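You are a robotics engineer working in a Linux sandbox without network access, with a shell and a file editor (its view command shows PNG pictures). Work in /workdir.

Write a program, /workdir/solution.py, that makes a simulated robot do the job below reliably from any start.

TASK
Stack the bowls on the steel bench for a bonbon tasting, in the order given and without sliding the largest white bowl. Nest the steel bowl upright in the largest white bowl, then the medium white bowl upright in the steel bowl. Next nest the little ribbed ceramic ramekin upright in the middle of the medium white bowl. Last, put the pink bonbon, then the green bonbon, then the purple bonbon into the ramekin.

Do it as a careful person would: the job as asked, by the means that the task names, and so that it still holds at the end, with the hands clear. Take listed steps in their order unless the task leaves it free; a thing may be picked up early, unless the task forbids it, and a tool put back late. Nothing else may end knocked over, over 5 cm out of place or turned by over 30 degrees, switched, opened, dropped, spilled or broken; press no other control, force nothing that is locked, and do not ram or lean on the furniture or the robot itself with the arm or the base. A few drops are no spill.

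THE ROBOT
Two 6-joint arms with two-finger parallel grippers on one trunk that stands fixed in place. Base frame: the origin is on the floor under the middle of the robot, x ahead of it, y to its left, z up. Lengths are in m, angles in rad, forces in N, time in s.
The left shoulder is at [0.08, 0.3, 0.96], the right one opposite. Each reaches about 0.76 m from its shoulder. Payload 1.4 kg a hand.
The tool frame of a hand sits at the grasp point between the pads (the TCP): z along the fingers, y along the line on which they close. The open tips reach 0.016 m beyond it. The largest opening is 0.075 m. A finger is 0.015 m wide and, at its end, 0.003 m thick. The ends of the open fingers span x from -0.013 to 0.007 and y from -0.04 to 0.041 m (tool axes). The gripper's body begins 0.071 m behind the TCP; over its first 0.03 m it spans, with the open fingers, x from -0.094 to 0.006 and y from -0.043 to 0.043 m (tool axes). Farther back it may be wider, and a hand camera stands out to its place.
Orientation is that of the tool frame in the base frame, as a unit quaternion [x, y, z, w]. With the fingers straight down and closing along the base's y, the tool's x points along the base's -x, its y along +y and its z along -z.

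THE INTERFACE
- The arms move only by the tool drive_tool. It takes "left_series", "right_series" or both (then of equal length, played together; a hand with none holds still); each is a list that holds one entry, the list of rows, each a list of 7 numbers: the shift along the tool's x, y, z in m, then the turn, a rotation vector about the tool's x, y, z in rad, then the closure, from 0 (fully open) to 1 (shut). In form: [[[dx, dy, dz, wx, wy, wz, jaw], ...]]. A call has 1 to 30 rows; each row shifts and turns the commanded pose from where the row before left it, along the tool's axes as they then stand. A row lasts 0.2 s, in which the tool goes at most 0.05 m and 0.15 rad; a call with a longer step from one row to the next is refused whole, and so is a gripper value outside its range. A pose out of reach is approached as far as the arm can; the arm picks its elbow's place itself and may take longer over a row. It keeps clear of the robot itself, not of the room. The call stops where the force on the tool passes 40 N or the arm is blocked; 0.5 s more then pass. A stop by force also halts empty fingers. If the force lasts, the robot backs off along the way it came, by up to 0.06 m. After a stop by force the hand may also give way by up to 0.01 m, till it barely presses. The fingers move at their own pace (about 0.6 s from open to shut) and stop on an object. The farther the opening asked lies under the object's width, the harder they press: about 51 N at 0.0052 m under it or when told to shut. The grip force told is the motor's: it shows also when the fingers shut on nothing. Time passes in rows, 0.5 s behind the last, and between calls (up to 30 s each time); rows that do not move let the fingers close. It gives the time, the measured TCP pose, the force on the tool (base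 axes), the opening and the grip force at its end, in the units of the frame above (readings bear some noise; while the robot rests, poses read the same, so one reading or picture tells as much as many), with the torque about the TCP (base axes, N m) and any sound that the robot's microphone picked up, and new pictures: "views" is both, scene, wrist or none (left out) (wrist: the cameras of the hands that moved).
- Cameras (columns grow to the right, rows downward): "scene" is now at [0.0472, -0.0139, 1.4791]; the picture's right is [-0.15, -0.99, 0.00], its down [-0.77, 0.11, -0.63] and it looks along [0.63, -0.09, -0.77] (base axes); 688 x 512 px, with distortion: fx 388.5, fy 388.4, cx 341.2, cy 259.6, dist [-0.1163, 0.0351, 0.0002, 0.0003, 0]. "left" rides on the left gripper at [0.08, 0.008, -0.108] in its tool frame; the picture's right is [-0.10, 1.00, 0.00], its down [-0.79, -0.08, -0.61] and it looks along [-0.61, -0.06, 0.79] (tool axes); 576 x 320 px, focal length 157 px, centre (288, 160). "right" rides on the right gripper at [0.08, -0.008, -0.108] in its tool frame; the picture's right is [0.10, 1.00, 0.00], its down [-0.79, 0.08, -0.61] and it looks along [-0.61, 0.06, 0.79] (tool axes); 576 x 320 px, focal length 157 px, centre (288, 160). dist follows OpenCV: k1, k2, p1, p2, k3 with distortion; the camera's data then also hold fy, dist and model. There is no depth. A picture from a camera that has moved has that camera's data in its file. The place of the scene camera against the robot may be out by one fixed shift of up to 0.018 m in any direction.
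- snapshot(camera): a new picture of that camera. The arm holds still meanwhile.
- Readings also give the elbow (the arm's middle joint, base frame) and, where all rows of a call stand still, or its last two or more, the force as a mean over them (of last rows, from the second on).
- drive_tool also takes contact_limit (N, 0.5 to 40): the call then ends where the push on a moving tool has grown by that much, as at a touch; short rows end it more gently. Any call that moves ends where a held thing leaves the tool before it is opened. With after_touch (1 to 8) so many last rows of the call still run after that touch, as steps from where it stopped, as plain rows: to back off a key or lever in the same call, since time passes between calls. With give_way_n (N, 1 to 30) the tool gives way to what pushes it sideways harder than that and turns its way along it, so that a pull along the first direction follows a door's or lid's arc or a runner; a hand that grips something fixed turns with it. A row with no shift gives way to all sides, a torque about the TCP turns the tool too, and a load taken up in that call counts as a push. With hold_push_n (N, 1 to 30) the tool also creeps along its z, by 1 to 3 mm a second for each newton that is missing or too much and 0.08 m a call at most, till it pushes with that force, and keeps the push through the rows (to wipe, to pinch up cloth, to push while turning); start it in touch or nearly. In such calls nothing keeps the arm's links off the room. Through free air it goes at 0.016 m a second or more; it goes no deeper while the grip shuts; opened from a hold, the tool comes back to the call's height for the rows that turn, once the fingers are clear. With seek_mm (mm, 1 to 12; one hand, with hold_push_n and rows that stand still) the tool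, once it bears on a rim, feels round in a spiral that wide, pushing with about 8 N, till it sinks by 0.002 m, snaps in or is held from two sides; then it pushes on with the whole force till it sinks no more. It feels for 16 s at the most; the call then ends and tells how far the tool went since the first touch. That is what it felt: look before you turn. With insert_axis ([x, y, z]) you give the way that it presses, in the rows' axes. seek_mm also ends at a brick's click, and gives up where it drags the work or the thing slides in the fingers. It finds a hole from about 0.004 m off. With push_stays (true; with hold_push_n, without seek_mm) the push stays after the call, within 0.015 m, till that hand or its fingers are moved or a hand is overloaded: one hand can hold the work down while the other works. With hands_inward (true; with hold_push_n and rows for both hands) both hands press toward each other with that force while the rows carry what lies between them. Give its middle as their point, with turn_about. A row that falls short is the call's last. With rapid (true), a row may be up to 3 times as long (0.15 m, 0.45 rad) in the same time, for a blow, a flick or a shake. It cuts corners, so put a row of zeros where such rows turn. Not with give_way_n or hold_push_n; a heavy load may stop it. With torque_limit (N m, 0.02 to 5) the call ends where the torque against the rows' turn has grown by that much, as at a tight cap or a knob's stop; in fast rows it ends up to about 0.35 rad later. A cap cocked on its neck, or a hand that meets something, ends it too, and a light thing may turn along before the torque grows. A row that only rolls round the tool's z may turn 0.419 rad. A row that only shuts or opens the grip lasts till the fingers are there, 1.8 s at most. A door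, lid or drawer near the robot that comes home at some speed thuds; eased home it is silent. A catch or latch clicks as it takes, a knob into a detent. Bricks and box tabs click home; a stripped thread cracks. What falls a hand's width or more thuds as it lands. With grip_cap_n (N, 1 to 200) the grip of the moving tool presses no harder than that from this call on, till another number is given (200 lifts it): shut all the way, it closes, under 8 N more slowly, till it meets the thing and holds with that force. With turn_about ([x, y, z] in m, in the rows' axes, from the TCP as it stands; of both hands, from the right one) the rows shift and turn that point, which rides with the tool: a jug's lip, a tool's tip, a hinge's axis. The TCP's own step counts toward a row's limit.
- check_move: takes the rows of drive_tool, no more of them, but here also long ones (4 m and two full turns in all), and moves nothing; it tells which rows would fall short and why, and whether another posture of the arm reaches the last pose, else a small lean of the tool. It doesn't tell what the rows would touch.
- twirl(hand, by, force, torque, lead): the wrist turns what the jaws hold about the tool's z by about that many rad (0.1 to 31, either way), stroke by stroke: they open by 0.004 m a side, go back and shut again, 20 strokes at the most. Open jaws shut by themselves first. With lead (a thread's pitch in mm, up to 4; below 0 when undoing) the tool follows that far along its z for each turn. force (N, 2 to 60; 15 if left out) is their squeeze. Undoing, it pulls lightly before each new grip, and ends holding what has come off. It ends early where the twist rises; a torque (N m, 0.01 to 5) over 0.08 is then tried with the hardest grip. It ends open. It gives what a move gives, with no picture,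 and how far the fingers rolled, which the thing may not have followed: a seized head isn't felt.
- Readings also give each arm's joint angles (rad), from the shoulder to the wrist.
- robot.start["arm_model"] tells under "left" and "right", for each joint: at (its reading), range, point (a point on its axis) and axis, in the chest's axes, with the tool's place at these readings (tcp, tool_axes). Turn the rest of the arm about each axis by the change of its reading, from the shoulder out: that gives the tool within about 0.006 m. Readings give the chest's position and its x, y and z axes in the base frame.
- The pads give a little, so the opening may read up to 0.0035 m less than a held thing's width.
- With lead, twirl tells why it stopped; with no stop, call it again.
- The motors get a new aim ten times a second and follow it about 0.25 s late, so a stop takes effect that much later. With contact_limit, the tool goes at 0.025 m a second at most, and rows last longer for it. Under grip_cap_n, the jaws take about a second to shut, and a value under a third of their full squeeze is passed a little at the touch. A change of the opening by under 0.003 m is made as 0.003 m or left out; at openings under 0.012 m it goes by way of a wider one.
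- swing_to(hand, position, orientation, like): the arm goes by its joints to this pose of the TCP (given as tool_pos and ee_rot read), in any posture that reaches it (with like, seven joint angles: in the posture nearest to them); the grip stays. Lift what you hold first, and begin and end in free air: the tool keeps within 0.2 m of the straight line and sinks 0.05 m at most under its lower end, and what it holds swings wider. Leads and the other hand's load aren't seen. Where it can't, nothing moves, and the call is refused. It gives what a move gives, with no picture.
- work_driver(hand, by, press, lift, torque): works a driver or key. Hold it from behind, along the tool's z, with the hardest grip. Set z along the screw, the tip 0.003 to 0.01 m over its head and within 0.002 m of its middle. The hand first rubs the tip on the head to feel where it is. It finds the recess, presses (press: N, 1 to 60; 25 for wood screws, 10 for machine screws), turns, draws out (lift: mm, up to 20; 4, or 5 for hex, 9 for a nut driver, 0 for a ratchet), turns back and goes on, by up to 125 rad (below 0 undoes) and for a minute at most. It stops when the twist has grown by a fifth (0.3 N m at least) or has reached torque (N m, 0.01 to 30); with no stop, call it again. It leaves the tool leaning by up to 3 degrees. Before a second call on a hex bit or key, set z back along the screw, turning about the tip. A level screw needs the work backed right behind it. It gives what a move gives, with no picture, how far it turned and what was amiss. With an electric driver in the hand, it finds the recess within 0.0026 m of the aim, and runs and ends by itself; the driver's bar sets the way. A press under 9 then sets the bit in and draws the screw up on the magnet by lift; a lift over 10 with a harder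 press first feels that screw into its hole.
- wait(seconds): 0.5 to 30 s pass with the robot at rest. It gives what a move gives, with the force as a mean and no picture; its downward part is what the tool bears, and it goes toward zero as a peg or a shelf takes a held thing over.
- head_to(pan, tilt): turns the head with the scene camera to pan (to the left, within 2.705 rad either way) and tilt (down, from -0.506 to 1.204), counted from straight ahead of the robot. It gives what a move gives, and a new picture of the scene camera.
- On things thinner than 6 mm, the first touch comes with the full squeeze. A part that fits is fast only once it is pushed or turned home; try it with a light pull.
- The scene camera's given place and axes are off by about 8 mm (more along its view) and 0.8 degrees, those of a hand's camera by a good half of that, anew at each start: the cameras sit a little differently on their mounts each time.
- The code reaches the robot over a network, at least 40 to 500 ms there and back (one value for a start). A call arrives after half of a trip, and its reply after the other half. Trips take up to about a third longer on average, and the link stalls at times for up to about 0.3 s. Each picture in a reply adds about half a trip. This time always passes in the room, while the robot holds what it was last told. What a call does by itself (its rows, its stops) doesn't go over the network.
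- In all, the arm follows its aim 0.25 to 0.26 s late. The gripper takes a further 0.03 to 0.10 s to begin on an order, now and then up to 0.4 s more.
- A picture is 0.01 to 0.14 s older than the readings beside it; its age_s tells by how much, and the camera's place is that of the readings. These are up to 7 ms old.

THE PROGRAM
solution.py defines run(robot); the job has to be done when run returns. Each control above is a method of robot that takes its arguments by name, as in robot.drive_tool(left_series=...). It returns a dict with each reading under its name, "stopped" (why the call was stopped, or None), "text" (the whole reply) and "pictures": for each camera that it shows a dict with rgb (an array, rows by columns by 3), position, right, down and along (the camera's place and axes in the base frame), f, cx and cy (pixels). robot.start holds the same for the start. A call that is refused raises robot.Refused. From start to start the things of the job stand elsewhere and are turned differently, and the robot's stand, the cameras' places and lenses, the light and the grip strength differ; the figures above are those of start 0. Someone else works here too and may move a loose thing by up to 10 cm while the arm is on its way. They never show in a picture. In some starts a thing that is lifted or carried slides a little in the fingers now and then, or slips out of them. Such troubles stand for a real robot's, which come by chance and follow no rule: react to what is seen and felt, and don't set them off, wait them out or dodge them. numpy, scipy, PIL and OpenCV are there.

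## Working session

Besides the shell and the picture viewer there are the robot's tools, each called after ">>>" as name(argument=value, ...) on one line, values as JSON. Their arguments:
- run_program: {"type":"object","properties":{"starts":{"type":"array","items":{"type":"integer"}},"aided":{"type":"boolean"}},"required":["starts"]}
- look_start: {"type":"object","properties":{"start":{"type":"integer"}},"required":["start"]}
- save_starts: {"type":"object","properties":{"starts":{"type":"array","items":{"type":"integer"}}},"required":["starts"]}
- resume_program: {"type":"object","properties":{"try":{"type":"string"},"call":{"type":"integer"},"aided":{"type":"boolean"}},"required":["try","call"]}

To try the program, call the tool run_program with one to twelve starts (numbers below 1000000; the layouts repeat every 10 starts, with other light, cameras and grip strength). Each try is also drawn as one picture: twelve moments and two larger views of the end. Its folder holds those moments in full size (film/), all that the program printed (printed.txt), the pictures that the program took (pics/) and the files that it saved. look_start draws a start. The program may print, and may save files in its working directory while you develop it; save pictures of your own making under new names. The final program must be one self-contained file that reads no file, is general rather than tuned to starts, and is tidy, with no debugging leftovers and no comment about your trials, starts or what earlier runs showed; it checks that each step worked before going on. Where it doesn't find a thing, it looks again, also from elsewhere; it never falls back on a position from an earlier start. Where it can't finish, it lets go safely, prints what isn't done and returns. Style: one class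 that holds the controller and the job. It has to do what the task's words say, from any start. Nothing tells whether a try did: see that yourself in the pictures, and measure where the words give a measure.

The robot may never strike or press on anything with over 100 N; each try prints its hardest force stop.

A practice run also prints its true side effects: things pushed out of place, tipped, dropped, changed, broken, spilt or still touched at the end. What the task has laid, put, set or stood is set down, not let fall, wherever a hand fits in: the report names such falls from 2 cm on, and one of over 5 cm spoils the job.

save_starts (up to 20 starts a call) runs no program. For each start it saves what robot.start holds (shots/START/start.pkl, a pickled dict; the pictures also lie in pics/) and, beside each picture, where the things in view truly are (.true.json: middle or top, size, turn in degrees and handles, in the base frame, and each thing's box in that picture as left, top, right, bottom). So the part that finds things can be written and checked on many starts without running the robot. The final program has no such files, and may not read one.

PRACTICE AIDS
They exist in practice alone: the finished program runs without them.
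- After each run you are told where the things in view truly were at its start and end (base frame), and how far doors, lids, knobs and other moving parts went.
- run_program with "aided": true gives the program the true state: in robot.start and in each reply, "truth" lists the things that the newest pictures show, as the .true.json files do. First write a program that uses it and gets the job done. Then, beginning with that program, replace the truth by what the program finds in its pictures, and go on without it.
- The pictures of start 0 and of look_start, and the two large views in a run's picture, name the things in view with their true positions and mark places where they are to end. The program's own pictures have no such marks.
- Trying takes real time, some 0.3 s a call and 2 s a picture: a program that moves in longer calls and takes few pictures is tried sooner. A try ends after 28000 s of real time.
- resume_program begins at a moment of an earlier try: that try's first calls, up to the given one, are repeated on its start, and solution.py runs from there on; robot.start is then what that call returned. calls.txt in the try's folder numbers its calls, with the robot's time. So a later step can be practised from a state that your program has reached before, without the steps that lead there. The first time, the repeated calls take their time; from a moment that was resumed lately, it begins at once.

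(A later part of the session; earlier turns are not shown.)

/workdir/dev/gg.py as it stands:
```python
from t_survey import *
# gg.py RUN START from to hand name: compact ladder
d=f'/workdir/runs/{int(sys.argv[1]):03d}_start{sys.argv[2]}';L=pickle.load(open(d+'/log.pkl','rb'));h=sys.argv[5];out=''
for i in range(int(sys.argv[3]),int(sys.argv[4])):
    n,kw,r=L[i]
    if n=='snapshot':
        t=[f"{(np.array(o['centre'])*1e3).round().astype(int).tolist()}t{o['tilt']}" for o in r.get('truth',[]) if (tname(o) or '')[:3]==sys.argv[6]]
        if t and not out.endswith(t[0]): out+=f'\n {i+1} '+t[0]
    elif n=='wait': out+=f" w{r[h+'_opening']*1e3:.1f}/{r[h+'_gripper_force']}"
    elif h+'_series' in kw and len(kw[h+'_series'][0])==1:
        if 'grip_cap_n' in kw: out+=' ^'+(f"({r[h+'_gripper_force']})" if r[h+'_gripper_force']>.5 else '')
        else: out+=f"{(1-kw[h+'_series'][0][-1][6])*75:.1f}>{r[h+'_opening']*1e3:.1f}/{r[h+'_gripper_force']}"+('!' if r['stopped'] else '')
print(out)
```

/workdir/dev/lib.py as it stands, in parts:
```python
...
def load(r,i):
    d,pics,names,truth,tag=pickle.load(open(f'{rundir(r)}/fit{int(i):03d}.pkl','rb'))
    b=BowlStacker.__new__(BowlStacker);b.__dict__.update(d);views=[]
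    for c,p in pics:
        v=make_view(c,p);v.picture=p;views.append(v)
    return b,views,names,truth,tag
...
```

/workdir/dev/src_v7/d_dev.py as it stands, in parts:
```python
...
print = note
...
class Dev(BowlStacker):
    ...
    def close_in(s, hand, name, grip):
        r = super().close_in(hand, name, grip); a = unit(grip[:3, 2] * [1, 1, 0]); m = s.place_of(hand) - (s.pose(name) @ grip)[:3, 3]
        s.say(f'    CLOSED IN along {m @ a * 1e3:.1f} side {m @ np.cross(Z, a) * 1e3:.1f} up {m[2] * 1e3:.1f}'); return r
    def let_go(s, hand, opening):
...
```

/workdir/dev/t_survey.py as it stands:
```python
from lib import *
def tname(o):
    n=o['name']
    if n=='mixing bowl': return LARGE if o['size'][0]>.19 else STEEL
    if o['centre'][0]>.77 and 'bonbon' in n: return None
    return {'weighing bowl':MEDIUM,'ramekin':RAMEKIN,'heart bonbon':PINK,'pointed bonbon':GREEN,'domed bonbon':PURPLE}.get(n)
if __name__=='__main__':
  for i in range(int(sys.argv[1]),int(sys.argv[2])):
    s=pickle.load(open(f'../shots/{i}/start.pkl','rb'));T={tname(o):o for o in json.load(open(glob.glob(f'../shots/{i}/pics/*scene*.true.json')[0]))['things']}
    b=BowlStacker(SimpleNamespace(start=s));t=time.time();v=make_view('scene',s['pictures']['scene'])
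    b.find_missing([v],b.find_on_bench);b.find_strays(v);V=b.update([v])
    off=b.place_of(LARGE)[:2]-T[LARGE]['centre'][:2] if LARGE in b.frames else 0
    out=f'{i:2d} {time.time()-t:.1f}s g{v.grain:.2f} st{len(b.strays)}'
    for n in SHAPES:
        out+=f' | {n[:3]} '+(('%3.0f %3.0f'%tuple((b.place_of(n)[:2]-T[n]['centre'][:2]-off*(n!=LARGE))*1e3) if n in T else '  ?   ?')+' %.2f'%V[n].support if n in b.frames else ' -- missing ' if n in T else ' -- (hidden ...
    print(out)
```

```bash
cd /workdir/dev; python - <<'E'
import pickle,numpy as np
L=pickle.load(open('/workdir/runs/036_start31/log.pkl','rb'))
for i in range(855,960):
    n,kw,r=L[i]
    t=[f"{(np.array(o['centre'])*1e3).round(1).tolist()}t{o['tilt']}" for o in r.get('truth',[]) if o['name']=='pointed bonbon' and o['centre'][0]<.78]
    rows=kw.get('left_series',[[]])[0]
    print(i+1,n,len(rows), f"{(1-rows[-1][6])*75:.1f}" if rows else '', kw.get('grip_cap_n',''), '->', f"{r.get('left_opening',0)*1e3:.1f}", r.get('left_gripper_force'), (np.array(r.get('left_tool_pos',[0,0,0]))*1e3).round(1), t, r.get('heard',''), r.get('time'))
E
```

```text
856 drive_tool 1 27.4 2 -> 27.5 0.0 [552.1 137.  920. ] ['[555.0, 128.0, 912.0]t0']  849.5
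857 drive_tool 1 31.5  -> 31.6 0.2 [552.2 137.3 919.9] ['[555.0, 128.0, 912.0]t0']  850.3
858 drive_tool 1 27.4 2 -> 27.5 0.0 [552.1 137.1 920. ] ['[555.0, 128.0, 912.0]t0']  851.2
859 drive_tool 1 31.5  -> 31.6 0.0 [552.2 137.3 919.9] ['[555.0, 128.0, 912.0]t0']  852.5
860 drive_tool 1 27.4 2 -> 25.8 0.4 [552.2 137.3 919.9] ['[555.0, 128.0, 912.0]t0']  853.3
861 drive_tool 1 30.8  -> 30.6 0.1 [552.1 137.1 919.9] ['[555.0, 128.0, 912.0]t0']  854.3
862 drive_tool 1 26.4 2 -> 25.2 1.3 [552.2 137.4 919.9] ['[555.0, 128.0, 912.0]t0']  855.2
863 drive_tool 2 26.4  -> 25.2 1.3 [552.1 137.2 920. ] ['[555.0, 128.0, 912.0]t0']  856.2
864 wait 0   -> 25.2 1.7 [552.1 137.2 920. ] ['[555.0, 128.0, 912.0]t0']  857.8
865 drive_tool 3 26.4  -> 25.2 1.4 [551.1 137.2 936.4] ['[554.0, 128.0, 928.0]t0']  859.0
866 drive_tool 5 26.4  -> 25.2 2.3 [ 546.1  148.  1012.9] ['[552.0, 140.0, 1004.0]t4']  860.5
867 drive_tool 4 26.4  -> 25.2 1.7 [550.4 137.7 948.4] ['[556.0, 131.0, 941.0]t5']  861.9
868 drive_tool 7 26.4  -> 25.2 1.5 [ 553.5  138.1 1007.5] ['[557.0, 127.0, 1000.0]t0']  863.9
869 drive_tool 4 26.4  -> 25.2 1.8 [552.9 136.9 932.2] ['[556.0, 127.0, 924.0]t0']  865.2
870 wait 0   -> 25.2 1.3 [552.4 137.5 931.3] ['[555.0, 127.0, 923.0]t1']  885.8
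871 snapshot 0   -> 0.0 None [0. 0. 0.] ['[555.0, 127.0, 923.0]t1']  None
872 drive_tool 2 26.4  -> 25.2 2.0 [551.1 137.6 921.4] ['[554.0, 128.0, 913.0]t0']  886.9
873 drive_tool 2 26.4  -> 25.2 1.6 [550.2 137.3 920.9] ['[553.0, 128.0, 913.0]t1']  887.9
874 drive_tool 1 40.0  -> 40.1 0.0 [550.2 137.3 920.9] ['[553.0, 127.0, 912.0]t0']  888.9
875 drive_tool 1 46.0  -> 45.9 0.1 [550.3 137.3 921. ] ['[553.0, 127.0, 912.0]t0']  889.9
876 snapshot 0   -> 0.0 None [0. 0. 0.] ['[553.0, 127.0, 912.0]t0']  None
877 drive_tool 5 46.0  -> 45.9 0.0 [552.8 137.4 949.5] ['[553.0, 127.0, 912.0]t0']  891.6
878 drive_tool 2 46.0  -> 45.9 0.1 [554.5 137.8 955.5] ['[553.0, 127.0, 912.0]t0']  892.6
879 snapshot 0   -> 0.0 None [0. 0. 0.] ['[553.0, 127.0, 912.0]t0']  None
880 snapshot 0   -> 0.0 None [0. 0. 0.] ['[553.0, 127.0, 912.0]t0']  None
881 drive_tool 1 46.0 200 -> 45.9 0.1 [554.6 138.1 955.3] ['[553.0, 127.0, 912.0]t0']  894.0
882 drive_tool 5 46.0  -> 45.9 0.0 [548.7 134.9 926.3] ['[553.0, 127.0, 912.0]t0']  895.5
883 drive_tool 2 46.0  -> 45.9 0.0 [549.9 135.5 926. ] ['[553.0, 127.0, 912.0]t0']  896.5
884 drive_tool 2 46.0  -> 45.9 0.1 [550.6 133.2 928.4] ['[553.0, 127.0, 912.0]t0']  897.5
885 drive_tool 3 46.0  -> 45.9 0.1 [550.5 134.1 919.6] ['[553.0, 127.0, 912.0]t0']  898.6
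886 drive_tool 2 46.0  -> 45.9 0.0 [550.2 133.9 919.3] ['[553.0, 127.0, 912.0]t0']  899.6
887 snapshot 0   -> 0.0 None [0. 0. 0.] ['[553.0, 127.0, 912.0]t0']  None
888 snapshot 0   -> 0.0 None [0. 0. 0.] ['[553.0, 127.0, 912.0]t0']  None
889 drive_tool 1 39.5  -> 40.1 0.1 [550.  133.9 919.3] ['[553.0, 127.0, 912.0]t0']  901.2
890 drive_tool 1 35.9 2 -> 34.0 0.0 [549.6 134.8 919.5] ['[553.0, 127.0, 912.0]t0']  902.5
891 drive_tool 1 39.0  -> 38.8 0.0 [548.1 133.6 919.2] ['[553.0, 127.0, 912.0]t0']  903.3
892 drive_tool 1 34.6 2 -> 32.6 0.0 [549.1 134.  919.3] ['[553.0, 127.0, 912.0]t0']  904.3
893 drive_tool 1 37.6  -> 37.7 0.1 [547.7 133.5 919.4] ['[553.0, 127.0, 912.0]t0']  905.2
894 drive_tool 1 33.5 2 -> 31.6 0.0 [548.9 135.1 919. ] ['[553.0, 127.0, 912.0]t0']  906.3
895 drive_tool 1 36.6  -> 36.7 0.0 [547.7 134.5 919.8] ['[553.0, 127.0, 912.0]t0']  907.5
896 drive_tool 1 32.5 2 -> 30.6 0.1 [548.7 133.9 920. ] ['[553.0, 127.0, 912.0]t0']  908.5
897 drive_tool 1 35.6  -> 35.7 0.0 [548.9 134.3 919.8] ['[553.0, 127.0, 912.0]t0']  909.2
898 drive_tool 1 31.5 2 -> 31.6 0.0 [548.9 134.  919.8] ['[553.0, 127.0, 912.0]t0']  910.2
899 drive_tool 1 35.6  -> 35.7 0.1 [548.8 133.9 919.6] ['[553.0, 127.0, 912.0]t0']  911.0
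900 drive_tool 1 31.5 2 -> 31.6 0.1 [548.8 134.  919.7] ['[553.0, 127.0, 912.0]t0']  911.8
901 drive_tool 1 35.6  -> 35.7 0.0 [548.9 134.2 919.7] ['[553.0, 127.0, 912.0]t0']  912.7
902 drive_tool 1 31.5 2 -> 29.6 0.1 [548.9 134.4 919.6] ['[552.0, 127.0, 912.0]t0']  913.5
903 drive_tool 1 34.6  -> 34.7 0.0 [548.8 134.  919.7] ['[552.0, 127.0, 912.0]t0']  914.5
904 drive_tool 1 30.5 2 -> 30.6 0.0 [548.9 134.4 919.6] ['[552.0, 127.0, 912.0]t0']  915.4
905 drive_tool 1 34.6  -> 34.7 0.0 [548.8 134.1 919.6] ['[552.0, 127.0, 912.0]t0']  916.2
906 drive_tool 1 30.5 2 -> 28.6 0.0 [548.9 134.5 919.5] ['[552.0, 126.0, 912.0]t0']  917.2
907 drive_tool 1 33.6  -> 33.7 0.1 [548.8 134.1 919.6] ['[552.0, 126.0, 912.0]t0']  918.2
908 drive_tool 1 29.5 2 -> 29.6 0.1 [548.7 134.  919.6] ['[552.0, 126.0, 912.0]t0']  919.1
909 drive_tool 1 33.6  -> 33.7 0.0 [548.8 134.2 919.5] ['[552.0, 126.0, 912.0]t0']  920.4
910 drive_tool 1 29.5 2 -> 29.6 0.0 [548.7 134.  919.6] ['[552.0, 126.0, 912.0]t0']  921.2
911 drive_tool 1 33.6  -> 33.7 0.0 [548.8 134.2 919.5] ['[552.0, 126.0, 912.0]t0']  922.5
912 drive_tool 1 29.5 2 -> 29.6 0.1 [548.7 134.1 919.6] ['[552.0, 126.0, 912.0]t0']  923.4
913 drive_tool 1 33.6  -> 33.7 0.0 [548.7 133.9 919.5] ['[552.0, 126.0, 912.0]t0']  924.7
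914 drive_tool 1 29.5 2 -> 29.6 0.0 [548.8 134.4 919.4] ['[552.0, 126.0, 912.0]t0']  925.5
915 drive_tool 1 33.6  -> 33.7 0.1 [548.7 134.2 919.6] ['[552.0, 126.0, 912.0]t0']  926.3
916 drive_tool 1 29.5 2 -> 29.6 0.0 [548.7 134.  919.5] ['[552.0, 126.0, 912.0]t0']  927.3
917 drive_tool 1 33.6  -> 33.7 0.0 [547.8 134.  919.6] ['[552.0, 126.0, 912.0]t0']  928.5
918 drive_tool 1 29.5 2 -> 27.5 0.5 [547.8 134.5 920.1] ['[548.0, 126.0, 912.0]t13']  929.3
919 drive_tool 1 32.5  -> 32.6 0.1 [547.6 134.1 920. ] ['[546.0, 126.0, 911.0]t26']  930.2
920 drive_tool 1 28.4 2 -> 26.9 0.5 [547.3 133.3 920.2] ['[548.0, 126.0, 912.0]t12']  931.1
921 drive_tool 1 31.9  -> 32.0 0.1 [547.3 133.2 920.2] ['[545.0, 126.0, 911.0]t25']  931.9
922 drive_tool 1 27.8 2 -> 27.9 1.1 [547.6 133.4 920.3] ['[546.0, 126.0, 911.0]t18']  933.2
923 drive_tool 1 31.9  -> 32.0 0.0 [547.6 133.1 920.2] ['[545.0, 127.0, 911.0]t25']  934.5
924 drive_tool 1 27.8 2 -> 27.9 1.3 [547.6 133.2 920.2] ['[546.0, 127.0, 911.0]t18']  935.4
925 drive_tool 2 27.8  -> 27.9 0.5 [547.4 133.4 920.4] ['[546.0, 127.0, 911.0]t16']  936.4
926 wait 0   -> 27.9 0.0 [547.5 133.4 920.5] ['[547.0, 127.0, 912.0]t16']  938.0
927 drive_tool 1 31.9  -> 32.0 0.0 [547.4 133.3 920.5] ['[545.0, 127.0, 911.0]t26']  938.8
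928 drive_tool 1 27.8 2 -> 27.9 0.2 [547.4 133.2 920.6] ['[546.0, 127.0, 911.0]t17']  944.3
929 drive_tool 1 31.9  -> 32.0 0.0 [547.4 133.1 920.7] ['[544.0, 127.0, 911.0]t26']  945.1
930 drive_tool 1 27.8 2 -> 28.2 0.2 [546.9 132.9 920.8] ['[545.0, 127.0, 911.0]t20']  946.3
931 drive_tool 1 31.9  -> 32.0 0.3 [546.9 132.7 920.6] ['[544.0, 127.0, 910.0]t26']  947.5
932 drive_tool 1 27.8 2 -> 28.2 0.5 [546.9 133.  920.9] ['[545.0, 127.0, 911.0]t20']  948.3
933 drive_tool 1 31.9  -> 32.0 0.0 [546.8 132.7 920.7] ['[543.0, 128.0, 910.0]t27']  949.6
934 drive_tool 1 27.8 2 -> 28.6 2.4 [546.6 132.4 919.8] ['[544.0, 130.0, 910.0]t26']  950.5
935 drive_tool 2 27.8  -> 28.6 2.1 [546.6 132.7 919.7] ['[544.0, 130.0, 910.0]t26']  951.5
936 wait 0   -> 28.6 2.3 [546.7 132.7 919.8] ['[544.0, 130.0, 910.0]t26']  953.1
937 drive_tool 1 31.9  -> 31.6 0.1 [546.7 132.7 919.9] ['[543.0, 130.0, 910.0]t30']  954.4
938 drive_tool 1 27.4 2 -> 28.2 3.1 [546.7 132.7 920. ] ['[543.0, 130.0, 910.0]t27']  955.3
939 drive_tool 2 27.4  -> 28.2 3.4 [546.7 132.7 920. ] ['[543.0, 130.0, 910.0]t27']  956.3
940 wait 0   -> 28.2 3.5 [546.7 132.6 920. ] ['[543.0, 130.0, 910.0]t27']  957.9
941 drive_tool 1 31.9  -> 32.3 0.2 [546.6 132.6 920.1] ['[542.0, 131.0, 909.0]t33']  959.1
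942 drive_tool 1 28.1 2 -> 28.9 3.5 [545.4 132.7 920. ] ['[541.0, 131.0, 909.0]t33']  959.9
943 drive_tool 2 28.1  -> 28.9 3.7 [545.3 132.3 920.1] ['[541.0, 131.0, 909.0]t33']  960.9
944 wait 0   -> 28.9 3.7 [545.3 132.3 920.2] ['[541.0, 131.0, 909.0]t33']  962.4
945 drive_tool 1 31.9  -> 32.0 0.1 [544.3 132.8 920.1] ['[539.0, 132.0, 907.0]t39']  963.2
946 drive_tool 1 27.8 2 -> 28.9 4.9 [543.8 132.5 920.2] ['[539.0, 132.0, 907.0]t39']  964.2
947 drive_tool 2 27.8  -> 28.9 4.7 [543.  132.7 920.8] ['[538.0, 132.0, 907.0]t39']  965.1
948 wait 0   -> 28.9 5.1 [542.9 132.7 920.7] ['[538.0, 132.0, 907.0]t39']  966.7
949 drive_tool 1 31.9  -> 32.0 0.3 [542.8 132.5 920.7] ['[537.0, 134.0, 903.0]t48']  968.0
950 drive_tool 1 27.8 2 -> 28.9 6.3 [542.5 132.4 920.6] ['[537.0, 134.0, 904.0]t50']  968.9
951 drive_tool 2 27.8  -> 28.9 6.2 [541.9 132.4 920.4] ['[536.0, 135.0, 904.0]t50']  969.9
952 wait 0   -> 28.9 6.4 [541.9 132.4 920.4] ['[536.0, 135.0, 904.0]t50']  971.5
953 drive_tool 1 31.9  -> 32.0 0.1 [542.  132.2 920.5] ['[231.0, 123.0, 17.0]t22'] thud, thud 972.8
954 drive_tool 1 27.8 2 -> 27.9 0.0 [542.5 132.  920.7] ['[224.0, 119.0, 12.0]t0']  973.5
955 drive_tool 1 31.9  -> 32.0 0.2 [541.6 132.5 920.6] ['[224.0, 119.0, 12.0]t0']  974.3
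956 drive_tool 1 27.8 2 -> 25.8 0.0 [542.3 132.2 920. ] ['[224.0, 119.0, 12.0]t0']  975.3
957 drive_tool 1 30.8  -> 30.9 0.2 [542.6 132.2 921. ] ['[224.0, 119.0, 12.0]t0']  976.1
958 drive_tool 1 26.7 2 -> 26.9 0.0 [542.5 132.1 920.9] ['[224.0, 119.0, 12.0]t0']  977.1
959 drive_tool 1 30.8  -> 30.9 0.1 [542.6 132.5 920.9] ['[224.0, 119.0, 12.0]t0']  978.4
960 drive_tool 1 26.7 2 -> 26.9 0.0 [542.5 132.2 920.9] ['[224.0, 119.0, 12.0]t0']  979.7
```

```bash
cd /workdir/dev; for s in 30 31 32 33 34 35 36 37 38 39; do echo "== $s"; grep -E "TAKE .*bonbon|CLOSED IN|PINCHED" ../runs/034_start$s/dev.txt | sed -n '/bonbon/,$p' | sed -E 's/\[[^]]*\] *//; s/bonbon //; s/gape.*//; s/CLOSED IN//; s/PINCHED//' | tr '\n' ' ' | sed 's/TAKE/\n/g' | cut -c1-150; echo; done
```

```text
== 30

 right pink pitch 48   along 1.1 side -1.0 up 1.3  True 27.4 F 2.5 
 left green pitch 44   along -0.6 side 1.2 up -1.1  True 27.9 F 5.7 
 left purple pitch 28   along 0.5 side -0.1 up 0.0  True 27.7 F 1.2 

== 31

 right pink pitch 48   along 0.6 side -1.0 up 4.2  True 27.2 F 1.4 
 left green pitch 44   along 0.2 side -0.9 up -1.9  True 29.2 F 1.7 
 right green pitch 48   along 1.8 side -1.2 up -0.7  True 26.9 F 2.8 
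 left purple pitch 36   along 1.4 side 1.1 up -0.9  True 27.9 F 2.0 

== 32

 right pink pitch 48   along -1.1 side -1.7 up 1.2  True 27.9 F 1.8 
 left green pitch 48   along -0.4 side 1.3 up -0.3  True 26.8 F 2.1 
 right purple pitch 40   along 1.1 side -1.4 up -0.7  True 27.7 F 1.3 

== 33

 right pink pitch 48   along 1.0 side -1.8 up -0.1  True 28.7 F 2.6 
 left green pitch 48   along -0.9 side -0.1 up -0.7  True 27.6 F 1.5 
 left green pitch 48   along -1.8 side -0.8 up -2.2  True 27.3 F 2.3 
 right purple pitch 40   along -1.4 side -0.6 up -0.3  False 24.8 F 0.0 
 left purple pitch 24   along 1.4 side 1.3 up 0.8  False 25.9 F 1.0 
 left purple pitch 24   along -1.2 side 0.5 up 0.6  True 28.7 F 1.3 
 right purple pitch 40   along 1.3 side -0.5 up -0.2  False 23.4 F 0.6 
 right purple pitch 40   along -1.2 side -0.5 up 1.1  False 20.6 F 0.0 
 right purple pitch 40   along 1.1 side -1.5 up -0.5  True 26.9 F 1.3 
 right purple pitch 40   along 0.5 side -1.2 up -0.4  False 17.1 F 1.0 
 right purple pitch 40   along 1.0 side -1.7 up 0.1  False 14.0 F 0.1 
 right purple pitch 40   along -1.7 side -0.6 up -0.1  False 14.7 F 0.1 
 right purple pitch 40   along -1.1 side 0.6 up 0.3  True 27.6 F 2.4 

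== 34

 right pink pitch 48   along 0.3 side -0.6 up 0.7  True 28.6 F 1.3 
 right green pitch 44   along 1.1 side -0.2 up 2.0  True 27.9 F 1.5 
 right purple pitch 48   along -0.8 side 0.9 up -0.7  True 28.1 F 3.1 

== 35

 right pink pitch 48   along 1.5 side -0.6 up 1.7  True 30.4 F 1.9 
 left green pitch 44  
 left green pitch 44   along -0.6 side -0.4 up -2.1  True 26.2 F 4.9 
 right green pitch 44   along 0.8 side -0.8 up -1.2  True 27.6 F 2.1 
 left purple pitch 32   along -0.4 side 0.9 up -1.3  False 25.2 F 0.1 
 left purple pitch 32   along 0.2 side 1.2 up -1.4  False 25.5 F 1.0 
 left purple pitch 32   along -0.8 side 1.0 up -1.1  False 25.9 F 0.3 
 left purple pitch 32   along -0.0 side 0.2 up -1.6 
 left purple pitch 32   along -0.4 side 1.3 up -0.4  False 21.3 F 0.8 
 left purple pitch 32   along 0.2 side 1.2 up -1.9  True 25.5 F 2.8 
 right purple pitch 36   along 0.9 side -0.2 up -0.7  True 27.6 F 1.4 

== 36

 right pink pitch 48   along 0.1 side -1.2 up -3.6  False 20.3 F 0.1 
 right pink pitch 48   along -0.1 side 0.3 up -1.1  False 20.9 F 0.1 

== 37

 right pink pitch 48   along 0.2 side -0.3 up 1.0  True 27.9 F 2.6 
 left green pitch 48   along -2.1 side 0.6 up -0.8  True 27.5 F 2.7 
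 left purple pitch 32   along 0.4 side 2.3 up 1.7  False 25.9 F 0.1 
 left purple pitch 32   along 0.3 side 2.0 up 1.7  True 25.9 F 4.0 

== 38

 right pink pitch 48   along -0.1 side -0.6 up -0.0  True 28.9 F 1.7 
 left green pitch 44   along 1.4 side 1.6 up -2.0  True 26.6 F 5.9 
 right green pitch 44   along 1.2 side -0.3 up -1.7  True 26.6 F 2.6 
 left purple pitch 32   along 1.0 side -0.9 up -1.2  True 28.5 F 2.2 
 left purple pitch 32   along 1.8 side 1.3 up -0.8  True 28.1 F 2.0 
 right purple pitch 44   along 1.3 side 0.5 up -1.3  True 26.3 F 4.5 

== 39

 right pink pitch 48   along 0.8 side 0.1 up 0.6  True 30.3 F 2.3 
 left green pitch 44  
 left green pitch 44   along -0.3 side 0.6 up -1.7  True 29.2 F 2.1 
 right green pitch 48   along -0.7 side -0.9 up -2.2 
 right green pitch 44   along -1.2 side 0.3 up -2.3  True 28.1 F 5.1 
 right purple pitch 36   along -1.1 side -0.7 up -0.2  True 26.6 F 4.9 
```

```bash
cd /workdir/dev; for s in 31 33 35 36 37 38; do echo "== $s"; grep -E "TRY" ../runs/036_start$s/dev.txt | cut -c5-260; done
```

```text
== 31
pur l 32 -4.0 -5.3 0 d0 n64 :  | 
pur l 32 -3.3 -5.6 0 d1 n62 : 35.6>36.0/1.3 | 
pur l 32 -5.8 -5.7 0 d-1 n86 :  | 
pur l 32 -1.6 -5.5 0 d1 n58 :  | 
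pur l 32 -2.6 -5.4 0 d1 n116 : 39.5>39.8/0.7 35.6>36.0/1.2 26.7>25.2/1.3 26.7>25.2/0.7 | 
gre l 41 -1.3 -2.1 0 d5 n108 :  | 
gre l 41 -5.8 -2.9 1 d0 n56 : 25.7>24.1/1.6 25.7>24.1/1.1 25.7>24.1/1.3 |  R 0.0
gre l 41 -3.6 -3.0 1 d1 n78 : 28.1>26.5/1.6 28.1>26.5/1.0 28.1>26.5/0.7 26.7>25.2/1.2 26.7>25.2/1.9 26.7>25.2/1.2 |  1.4 1.6 0.9 1.4 2.1 1.4 z923t1
gre l 41 -4.5 -3.4 1 d0 n72 : 26.4>25.2/1.3 26.4>25.2/1.3 26.4>25.2/1.7 |  1.4 2.3 1.7 1.5 1.8 1.3 z923t1
gre l 41 -3.7 -3.8 0 d-132 n82 : 27.8>27.9/1.1 27.8>27.9/1.3 27.8>28.6/2.4 27.8>28.6/2.1 27.8>28.6/2.3 27.4>28.2/3.1 27.4>28.2/3.4 27.4>28.2/3.5 28.1>28.9/3.5 28.1>28.9/3.7 28.1>28.9/3.7 27.8>28.9/4.9 27.8>28.9/4.7 27.8>28.9/5.1 27.8>28.9/6.3 27.8>28.9/6.2
pin r 46 1.8 4.0 1 d-1 n20 : 29.8>28.2/1.0 28.8>27.5/1.9 28.8>27.5/2.3 28.8>27.5/1.7 |  R 1.9 2.0 1.8 1.9 1.4 1.4 z927t0
pin r 46 -0.6 4.0 1 d0 n22 : 29.5>27.9/0.9 28.4>27.2/2.2 28.4>27.2/2.5 28.4>27.2/1.8 |  1.8 2.6 2.1 2.6 2.7 2.5 z926t0
pin r 46 -0.7 3.0 1 d-1 n20 : 29.1>27.5/0.7 28.4>26.9/2.9 28.4>26.9/2.7 28.4>26.9/1.9 |  R 2.3 2.6 2.6 2.6 2.0 2.4 z925t0
pin r 46 1.8 2.8 1 d0 n18 : 28.4>27.2/1.7 28.4>27.2/2.6 28.4>27.2/2.1 |  2.0 1.9 2.5 2.4 2.3 2.1 z927t0
== 33
pur l 32 -1.8 1.2 1 d-2 n80 : 35.7>36.4/2.9 29.1>27.6/1.6 29.1>27.6/2.2 29.1>27.6/2.0 |  2.6 1.2 1.7 2.3 1.9 2.0 z931t1
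pur l 32 -3.8 1.4 1 d-3 n106 : 35.3>36.0/2.6 34.3>32.5/0.7 32.9>31.8/3.1 31.1>29.4/0.9 29.4>27.6/0.8 28.3>26.9/2.1 28.3>26.9/2.6 28.3>26.9/2.3 |  R 2.3 2.0 2.4 2.3 2.7 2.5 z928t1
pin r 46 3.1 1.2 1 d-0 n20 : 30.1>28.3/1.1 29.1>27.6/2.0 29.1>27.6/2.1 29.1>27.6/2.5 |  2.8 1.9 2.4 2.4 2.3 2.3 z924t1
pin r 46 0.3 0.2 1 d0 n24 : 30.1>28.3/1.4 29.1>27.6/1.2 29.1>27.6/1.4 29.1>27.6/1.5 |  1.0 0.7 1.0 1.2 1.5 1.5 z926t0
pin r 46 0.3 -0.4 1 d-0 n72 : 35.3>35.7/1.3 29.7>28.0/1.6 29.7>28.0/1.3 29.7>28.0/1.3 |  0.9 1.6 1.9 1.3 1.2 1.5 z924t0
pin r 46 -0.7 -0.3 1 d1 n20 : 37.2>38.1/0.8 29.4>27.6/1.5 29.4>27.6/1.3 29.4>27.6/1.4 |  R 0.9 0.6 1.6 1.7 1.3 1.7 z924t0
== 35
pur l 32 -1.4 -1.7 1 d0 n18 : 29.7>28.0/0.8 28.7>27.3/3.1 28.7>27.3/3.2 28.7>27.3/2.6 |  R 2.6 2.1 2.3 2.3 2.1 2.5 z927t0
pur l 32 -0.9 -2.2 1 d1 n26 : 29.7>28.0/0.7 28.7>27.3/2.2 28.7>27.3/3.0 28.7>27.3/2.7 |  R 2.0 2.6 2.2 2.1 3.0 2.1 z928t1
pur l 32 -1.3 -3.2 1 d4 n38 : 28.7>26.9/0.7 28.0>26.2/0.9 27.3>25.5/0.9 26.2>24.8/1.8 26.2>24.8/2.0 26.2>24.8/1.6 |  1.4 1.6 1.3 1.7 1.3 2.0 z925t0
pur l 32 -3.1 -3.9 1 d3 n32 : 26.6>25.2/1.1 25.9>24.5/1.7 25.9>24.5/1.2 25.9>24.5/1.2 |  1.9 1.3 2.0 1.7 1.9 0.9 z926t1
pur l 32 -3.2 -3.6 1 d2 n56 : 27.3>25.5/1.3 27.3>25.5/0.7 26.6>24.8/2.0 26.6>24.8/2.0 26.6>24.8/1.2 |  R 1.8 2.1 1.0 1.4 1.8 1.2 z926t1
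gre l 41 0.5 -4.1 1 d1 n20 : 30.1>28.7/2.1 30.1>28.7/2.1 30.1>28.7/2.7 |  R 2.4 2.5 2.4 2.2 2.2 1.9 z931t0
gre l 41 -1.0 -2.4 1 d4 n30 : 26.6>24.8/1.1 25.9>24.5/2.5 25.9>24.5/2.7 25.9>24.5/2.8 |  2.7 3.0 2.7 2.8 2.2 2.2 z933t0
gre l 41 -2.4 -4.9 1 d3 n32 : 25.5>23.8/1.5 25.5>23.8/1.1 25.5>23.8/1.3 |  1.3 1.7 1.0 1.5 1.1 1.4 z930t1
gre l 41 -0.9 -4.7 1 d-1 n34 : 26.6>24.8/1.5 25.5>24.5/1.6 25.5>24.5/1.4 25.5>24.5/2.0 |  2.4 1.9 2.6 2.0 2.2 2.3 z930t0
gre l 41 -1.5 -4.0 1 d-0 n56 : 25.5>23.8/2.0 25.5>23.8/1.2 25.5>23.8/1.5 |  R 2.0 1.1 1.7 1.4 1.8 1.5 z933t0
pin r 46 -2.7 1.7 1 d1 n20 : 29.7>28.0/1.1 28.7>27.3/1.8 28.7>27.3/2.0 28.7>27.3/2.0 |  R 1.7 1.7 2.0 2.2 1.6 2.1 z923t0
pin r 46 0.1 1.3 1 d-0 n32 : 33.2>33.3/0.7 33.2>31.5/0.9 28.7>27.3/1.3 28.7>27.3/0.9 28.7>27.3/1.0 28.0>26.6/2.6 28.0>26.6/2.9 28.0>26.6/3.0 |  3.0 2.9 2.9 3.3 2.6 2.6 z924t0
pin r 46 1.8 1.4 1 d-0 n60 : 33.6>33.9/0.7 29.1>27.3/0.8 28.0>26.6/2.7 28.0>26.6/2.7 28.0>26.6/3.0 |  R 2.7 2.0 3.0 3.0 2.3 2.2 z924t0
pin r 46 -0.0 1.3 1 d1 n20 : 28.0>26.6/2.2 28.0>26.6/2.5 28.0>26.6/2.2 |  2.6 2.0 2.4 2.0 2.4 2.5 z923t0
== 36
pur l 32 -1.8 -0.7 1 d1 n38 : 30.0>28.3/0.9 29.1>27.7/1.8 29.1>27.7/1.6 29.1>27.7/1.6 |  2.1 2.2 1.6 2.0 1.9 2.4 z924t0
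pur l 32 -0.7 -0.5 1 d-2 n42 : 29.6>28.1/0.9 28.9>27.6/1.8 28.9>27.6/1.7 28.9>27.6/2.5 |  2.1 1.8 1.8 1.8 1.1 1.2 z927t0
pur l 32 -2.3 -0.1 1 d0 n18 : 28.9>27.6/1.6 28.9>27.6/1.3 28.9>27.6/1.8 |  1.4 1.5 1.9 1.7 1.7 1.3 z926t0
pur l 32 -2.8 -0.2 1 d-1 n30 : 35.1>35.5/0.8 29.2>27.7/1.5 29.2>27.7/2.1 29.2>27.7/1.9 |  1.4 1.6 2.2 1.8 0.9 1.0 z929t0
pur l 32 -2.8 0.1 1 d-0 n58 : 29.4>27.9/1.3 29.4>27.9/0.8 28.7>27.4/2.3 28.7>27.4/1.7 28.7>27.4/2.3 |  R 2.1 2.1 2.1 2.4 2.7 1.9 z925t1
gre l 41 -5.6 -1.1 1 d1 n30 : 29.2>27.7/2.0 29.2>27.7/0.9 29.2>27.7/1.7 |  1.5 1.4 2.0 2.1 1.9 2.0 z928t0
gre l 41 -0.5 -1.4 1 d0 n18 : 29.4>27.9/1.4 29.4>27.9/1.4 |  R 1.8 1.0 1.5 1.7 1.8 1.4 z929t0
gre l 41 -1.2 -1.1 1 d1 n30 : 29.1>27.6/1.3 29.1>27.6/1.9 29.1>27.6/2.1 |  R 1.7 1.2 1.7 1.7 2.5 1.0 z926t0
gre l 41 -2.6 -1.4 1 d0 n18 : 29.6>28.1/1.2 29.6>28.1/0.9 29.6>28.1/1.4 |  0.3 0.9 0.7 1.1 0.8 1.0 z932t0
gre l 41 -1.9 -1.5 1 d1 n94 : 34.9>33.3/5.6 29.6>27.9/1.3 29.6>27.9/0.9 29.6>27.9/0.7 28.7>27.4/2.3 28.7>27.4/2.0 28.7>27.4/2.3 |  2.3 2.5 2.4 3.0 2.5 2.2 z932t0
== 37
pur l 32 -1.7 -0.7 1 d-1 n16 : 34.8>33.2/0.9 33.9>32.2/0.8 31.0>29.6/1.8 31.0>29.5/1.8 31.0>29.5/1.3 |  R 0.7 1.5 0.5 0.9 1.0 1.7 z930t1
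pur l 32 -1.9 -1.5 1 d-1 n16 : 35.2>33.5/0.8 30.6>29.1/1.5 30.6>29.1/1.8 30.6>29.1/1.6 |  1.8 1.9 1.3 1.6 1.8 1.2 z929t0
pur l 32 -3.5 -1.6 1 d-1 n32 : 30.3>28.6/0.7 29.3>28.1/2.3 29.3>28.1/2.3 29.3>28.1/1.5 |  R 1.7 2.1 1.6 1.7 2.0 2.0 z928t0
pur l 32 -0.3 -1.0 1 d-1 n30 : 34.9>35.1/0.9 31.4>31.6/0.7 31.3>29.6/0.7 30.5>29.0/2.0 30.5>29.0/1.8 30.5>29.0/1.9 |  R 2.0 1.6 2.2 1.8 1.4 2.0 z929t1
pur l 32 -3.5 -0.9 1 d1 n16 : 29.9>28.5/1.5 29.9>28.5/1.9 29.9>28.5/2.0 |  1.2 1.3 1.7 1.8 2.0 1.6 z926t0
gre l 41 -0.5 -3.4 1 d2 n18 : 33.8>32.1/0.8 29.8>28.2/1.0 28.9>27.6/2.5 28.9>27.5/2.0 28.9>27.5/2.2 |  2.4 2.8 1.9 1.8 2.2 1.9 z931t1
gre l 41 -6.6 -2.4 0 d4 n68 :  | 
gre l 41 -2.4 -2.7 1 d-1 n22 : 28.8>27.4/2.4 28.8>27.3/1.7 28.8>27.3/2.1 |  2.1 2.0 2.3 2.0 2.0 1.9 z929t1
gre l 41 -4.6 -2.2 1 d1 n16 : 29.2>27.8/1.2 29.2>27.8/0.9 29.2>27.8/1.4 |  R 1.4 1.3 0.7 1.2 0.6 1.0 z929t2
gre l 41 -4.7 -2.0 1 d1 n16 : 29.1>27.6/1.8 29.1>27.6/2.0 29.1>27.6/1.8 |  R 1.1 1.0 1.5 1.0 1.3 1.7 z932t1
pin r 46 -0.1 3.5 1 d-0 n14 : 29.4>27.8/1.9 29.4>27.8/1.6 29.4>27.8/1.4 |  0.9 1.7 1.5 0.9 1.4 1.2 z925t1
pin r 46 0.2 4.1 1 d-0 n16 : 29.3>27.8/1.5 29.3>27.8/1.9 29.3>27.8/1.2 |  1.6 1.8 1.9 1.5 1.6 1.3 z924t0
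pin r 46 0.0 4.6 1 d-1 n18 : 29.5>28.1/1.7 29.5>28.1/1.8 29.5>28.1/1.3 |  R 2.0 2.3 1.8 1.6 1.6 1.6 z924t0
pin r 46 0.4 3.7 1 d1 n18 : 29.7>28.1/1.1 28.9>27.5/2.1 28.9>27.6/2.4 28.9>27.6/2.5 |  2.7 2.8 2.1 2.3 2.4 2.2 z917t1
== 38
pur l 32 -1.6 -1.6 1 d4 n54 : 30.2>28.5/0.8 29.5>27.8/1.9 29.5>27.8/0.7 29.5>27.8/0.8 28.7>27.0/1.3 27.6>26.3/0.9 26.9>25.5/1.5 26.9>25.5/0.8 26.9>25.5/1.3 |  R 0.0
pur l 32 -1.4 -1.8 1 d-3 n28 : 29.8>28.1/0.7 28.4>26.6/2.6 28.4>26.6/1.8 28.4>26.6/1.7 |  R 1.6 0.0
pur l 32 -4.1 -2.0 1 d9 n26 : 29.1>27.4/0.8 28.4>26.6/0.7 27.0>25.9/2.2 27.0>25.5/0.7 26.5>25.2/0.7 25.8>24.4/1.9 25.8>24.4/2.0 25.8>24.4/2.1 |  2.5 2.2 1.6 1.5 2.0 2.2 z924t1
pur l 32 -0.4 -2.7 1 d2 n22 : 28.0>26.6/1.6 28.0>26.6/1.8 28.0>26.6/1.7 |  2.3 1.5 1.8 1.7 1.5 1.5 z922t1
pur l 32 -0.4 -3.1 1 d2 n28 : 28.4>26.6/0.7 27.6>25.9/1.0 26.9>25.2/2.3 26.9>25.2/1.6 26.9>25.2/2.1 |  1.3 2.1 1.7 2.3 2.3 2.1 z924t1
gre l 41 -2.2 -2.2 1 d2 n18 : 35.0>33.7/1.1 29.8>28.5/0.9 29.1>27.8/2.4 29.1>27.8/2.2 29.1>27.8/2.0 |  R 2.0 1.8 1.9 2.0 1.5 2.1 z930t0
gre l 41 -1.7 -1.9 1 d-0 n22 : 35.8>33.7/0.8 29.5>27.8/2.3 29.5>27.8/2.1 29.5>27.8/2.1 |  1.7 1.8 1.7 2.7 1.9 1.8 z928t0
gre l 41 -2.9 -1.4 1 d-2 n28 : 35.8>35.9/0.7 30.2>28.5/1.0 29.5>27.8/1.5 29.5>27.8/2.1 29.5>27.8/2.1 |  R 1.6 2.4 2.0 1.9 1.3 2.3 z931t0
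gre l 41 -4.4 -2.0 1 d0 n18 : 39.5>40.0/0.8 29.8>28.1/1.4 29.8>28.1/0.9 29.8>28.1/1.3 |  1.0 0.8 0.4 0.6 1.1 1.6 z932t0
gre l 41 -1.6 -1.6 1 d-2 n22 : 29.5>27.8/1.8 29.5>27.8/2.0 29.5>27.8/1.3 |  1.8 1.6 2.3 1.1 1.6 0.9 z928t0
pin r 46 -0.4 0.2 1 d0 n20 : 35.8>33.7/0.9 34.7>32.9/1.0 31.0>29.6/1.1 30.2>28.9/2.2 30.2>28.9/1.5 30.2>28.9/1.4 |  R 1.6 1.8 1.7 2.1 1.7 1.3 z928t0
pin r 46 1.3 -0.2 1 d0 n32 : 35.8>34.4/0.7 34.7>33.3/2.7 30.6>29.2/1.2 30.6>29.2/1.2 30.6>29.2/1.3 |  R 1.3 1.0 1.4 1.6 1.4 1.4 z925t0
pin r 46 0.1 -0.1 1 d3 n14 : 32.1>30.0/0.8 31.0>29.2/1.1 29.8>28.5/2.6 29.8>28.5/2.3 29.8>28.5/2.0 |  2.7 2.4 1.9 2.1 2.6 2.3 z923t0
pin r 46 1.9 -0.5 1 d3 n20 : 31.7>30.0/0.7 30.6>29.2/0.9 29.8>28.5/3.4 29.8>28.5/2.3 29.8>28.5/2.3 |  R 2.3 2.4 2.4 2.6 2.7 2.7 z925t0
```

```bash
cd /workdir/dev; ls ../shots/31 ../shots/31/pics; python - <<'E'
import json,glob,numpy as np
for s in range(30,40):
    f=glob.glob(f'/workdir/shots/{s}/pics/*scene*.true.json')[0]
    T=json.load(open(f)); T=T['things'] if isinstance(T,dict) and 'things' in T else T
    print(s,' | '.join(f"{o['name'][:7]} {np.round(np.array(o['centre'][:2])*1e3).astype(int).tolist()}" for o in T if o['centre'][0]<.78 and 'bonbon' in o['name']))
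E
grep -n "TRY gre" -B30 ../runs/036_start31/dev.txt | head -5; python gg.py 36 31 520 880 left gre | grep -o '^ [0-9]* \[[^]]*\]t[0-9]*'
```

```text
../shots/31:
pics
start.pkl

../shots/31/pics:
000_left.json
000_left.png
000_left.true.json
000_right.json
000_right.png
000_right.true.json
000_scene.json
000_scene.png
000_scene.true.json
30 heart b [544, -197] | pointed [531, 236] | domed b [517, 135] | round b [600, 480]
31 heart b [590, -182] | pointed [566, 141] | domed b [627, 132] | round b [650, 480]
32 pointed [516, 179] | domed b [527, 72] | round b [600, 480]
33 heart b [601, -262] | pointed [599, 286] | domed b [518, 139] | round b [600, 480]
34 heart b [521, -322] | pointed [526, 72] | domed b [616, -20]
35 heart b [531, -272] | domed b [533, 119] | round b [600, 430]
36 heart b [633, -135] | pointed [513, 170] | domed b [525, 124] | round b [600, 530]
37 heart b [575, -195] | pointed [588, 367] | domed b [565, 123] | round b [650, 530]
38 heart b [562, -251] | domed b [598, 166] | round b [650, 480]
39 heart b [524, -238] | pointed [634, 218] | domed b [517, 81] | round b [600, 430]
50-TRY pur l 32 -1.6 -5.5 0 d1 n58 :  | 
51-[351   345s]     move l to [610.6 131.7 946.7] miss [ 2.3 -1.0  6.7] 1.0deg lean 1 calls 2 bias [ 0  1  3 -3 -2  0]
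52-[354   347s]     jaws l 46.0 -> 45.6 F 0.0 moved [0.1 0.0 0.1]
53-[357   350s]     move l to [613.1 129.2 923.0] miss [ 2.0 -0.3  7.2] 0.8deg lean 0 calls 3 bias [ 1  1  4 -1 -2  2]
54-[358   351s]     move l to [613.1 129.2 912.0] miss [0.4 0.2 0.1] 0.1deg lean 0 calls 1 bias [ 1  0  4 -1 -2  2]
 609 [566, 135, 912]t0
 620 [566, 135, 912]t039
 682 [562, 133, 912]t0
 690 [562, 133, 912]t039
 776 [561, 130, 923]t140
 781 [559, 130, 912]t0
 791 [559, 130, 912]t039
 871 [555, 127, 923]t140
 876 [553, 127, 912]t0
```

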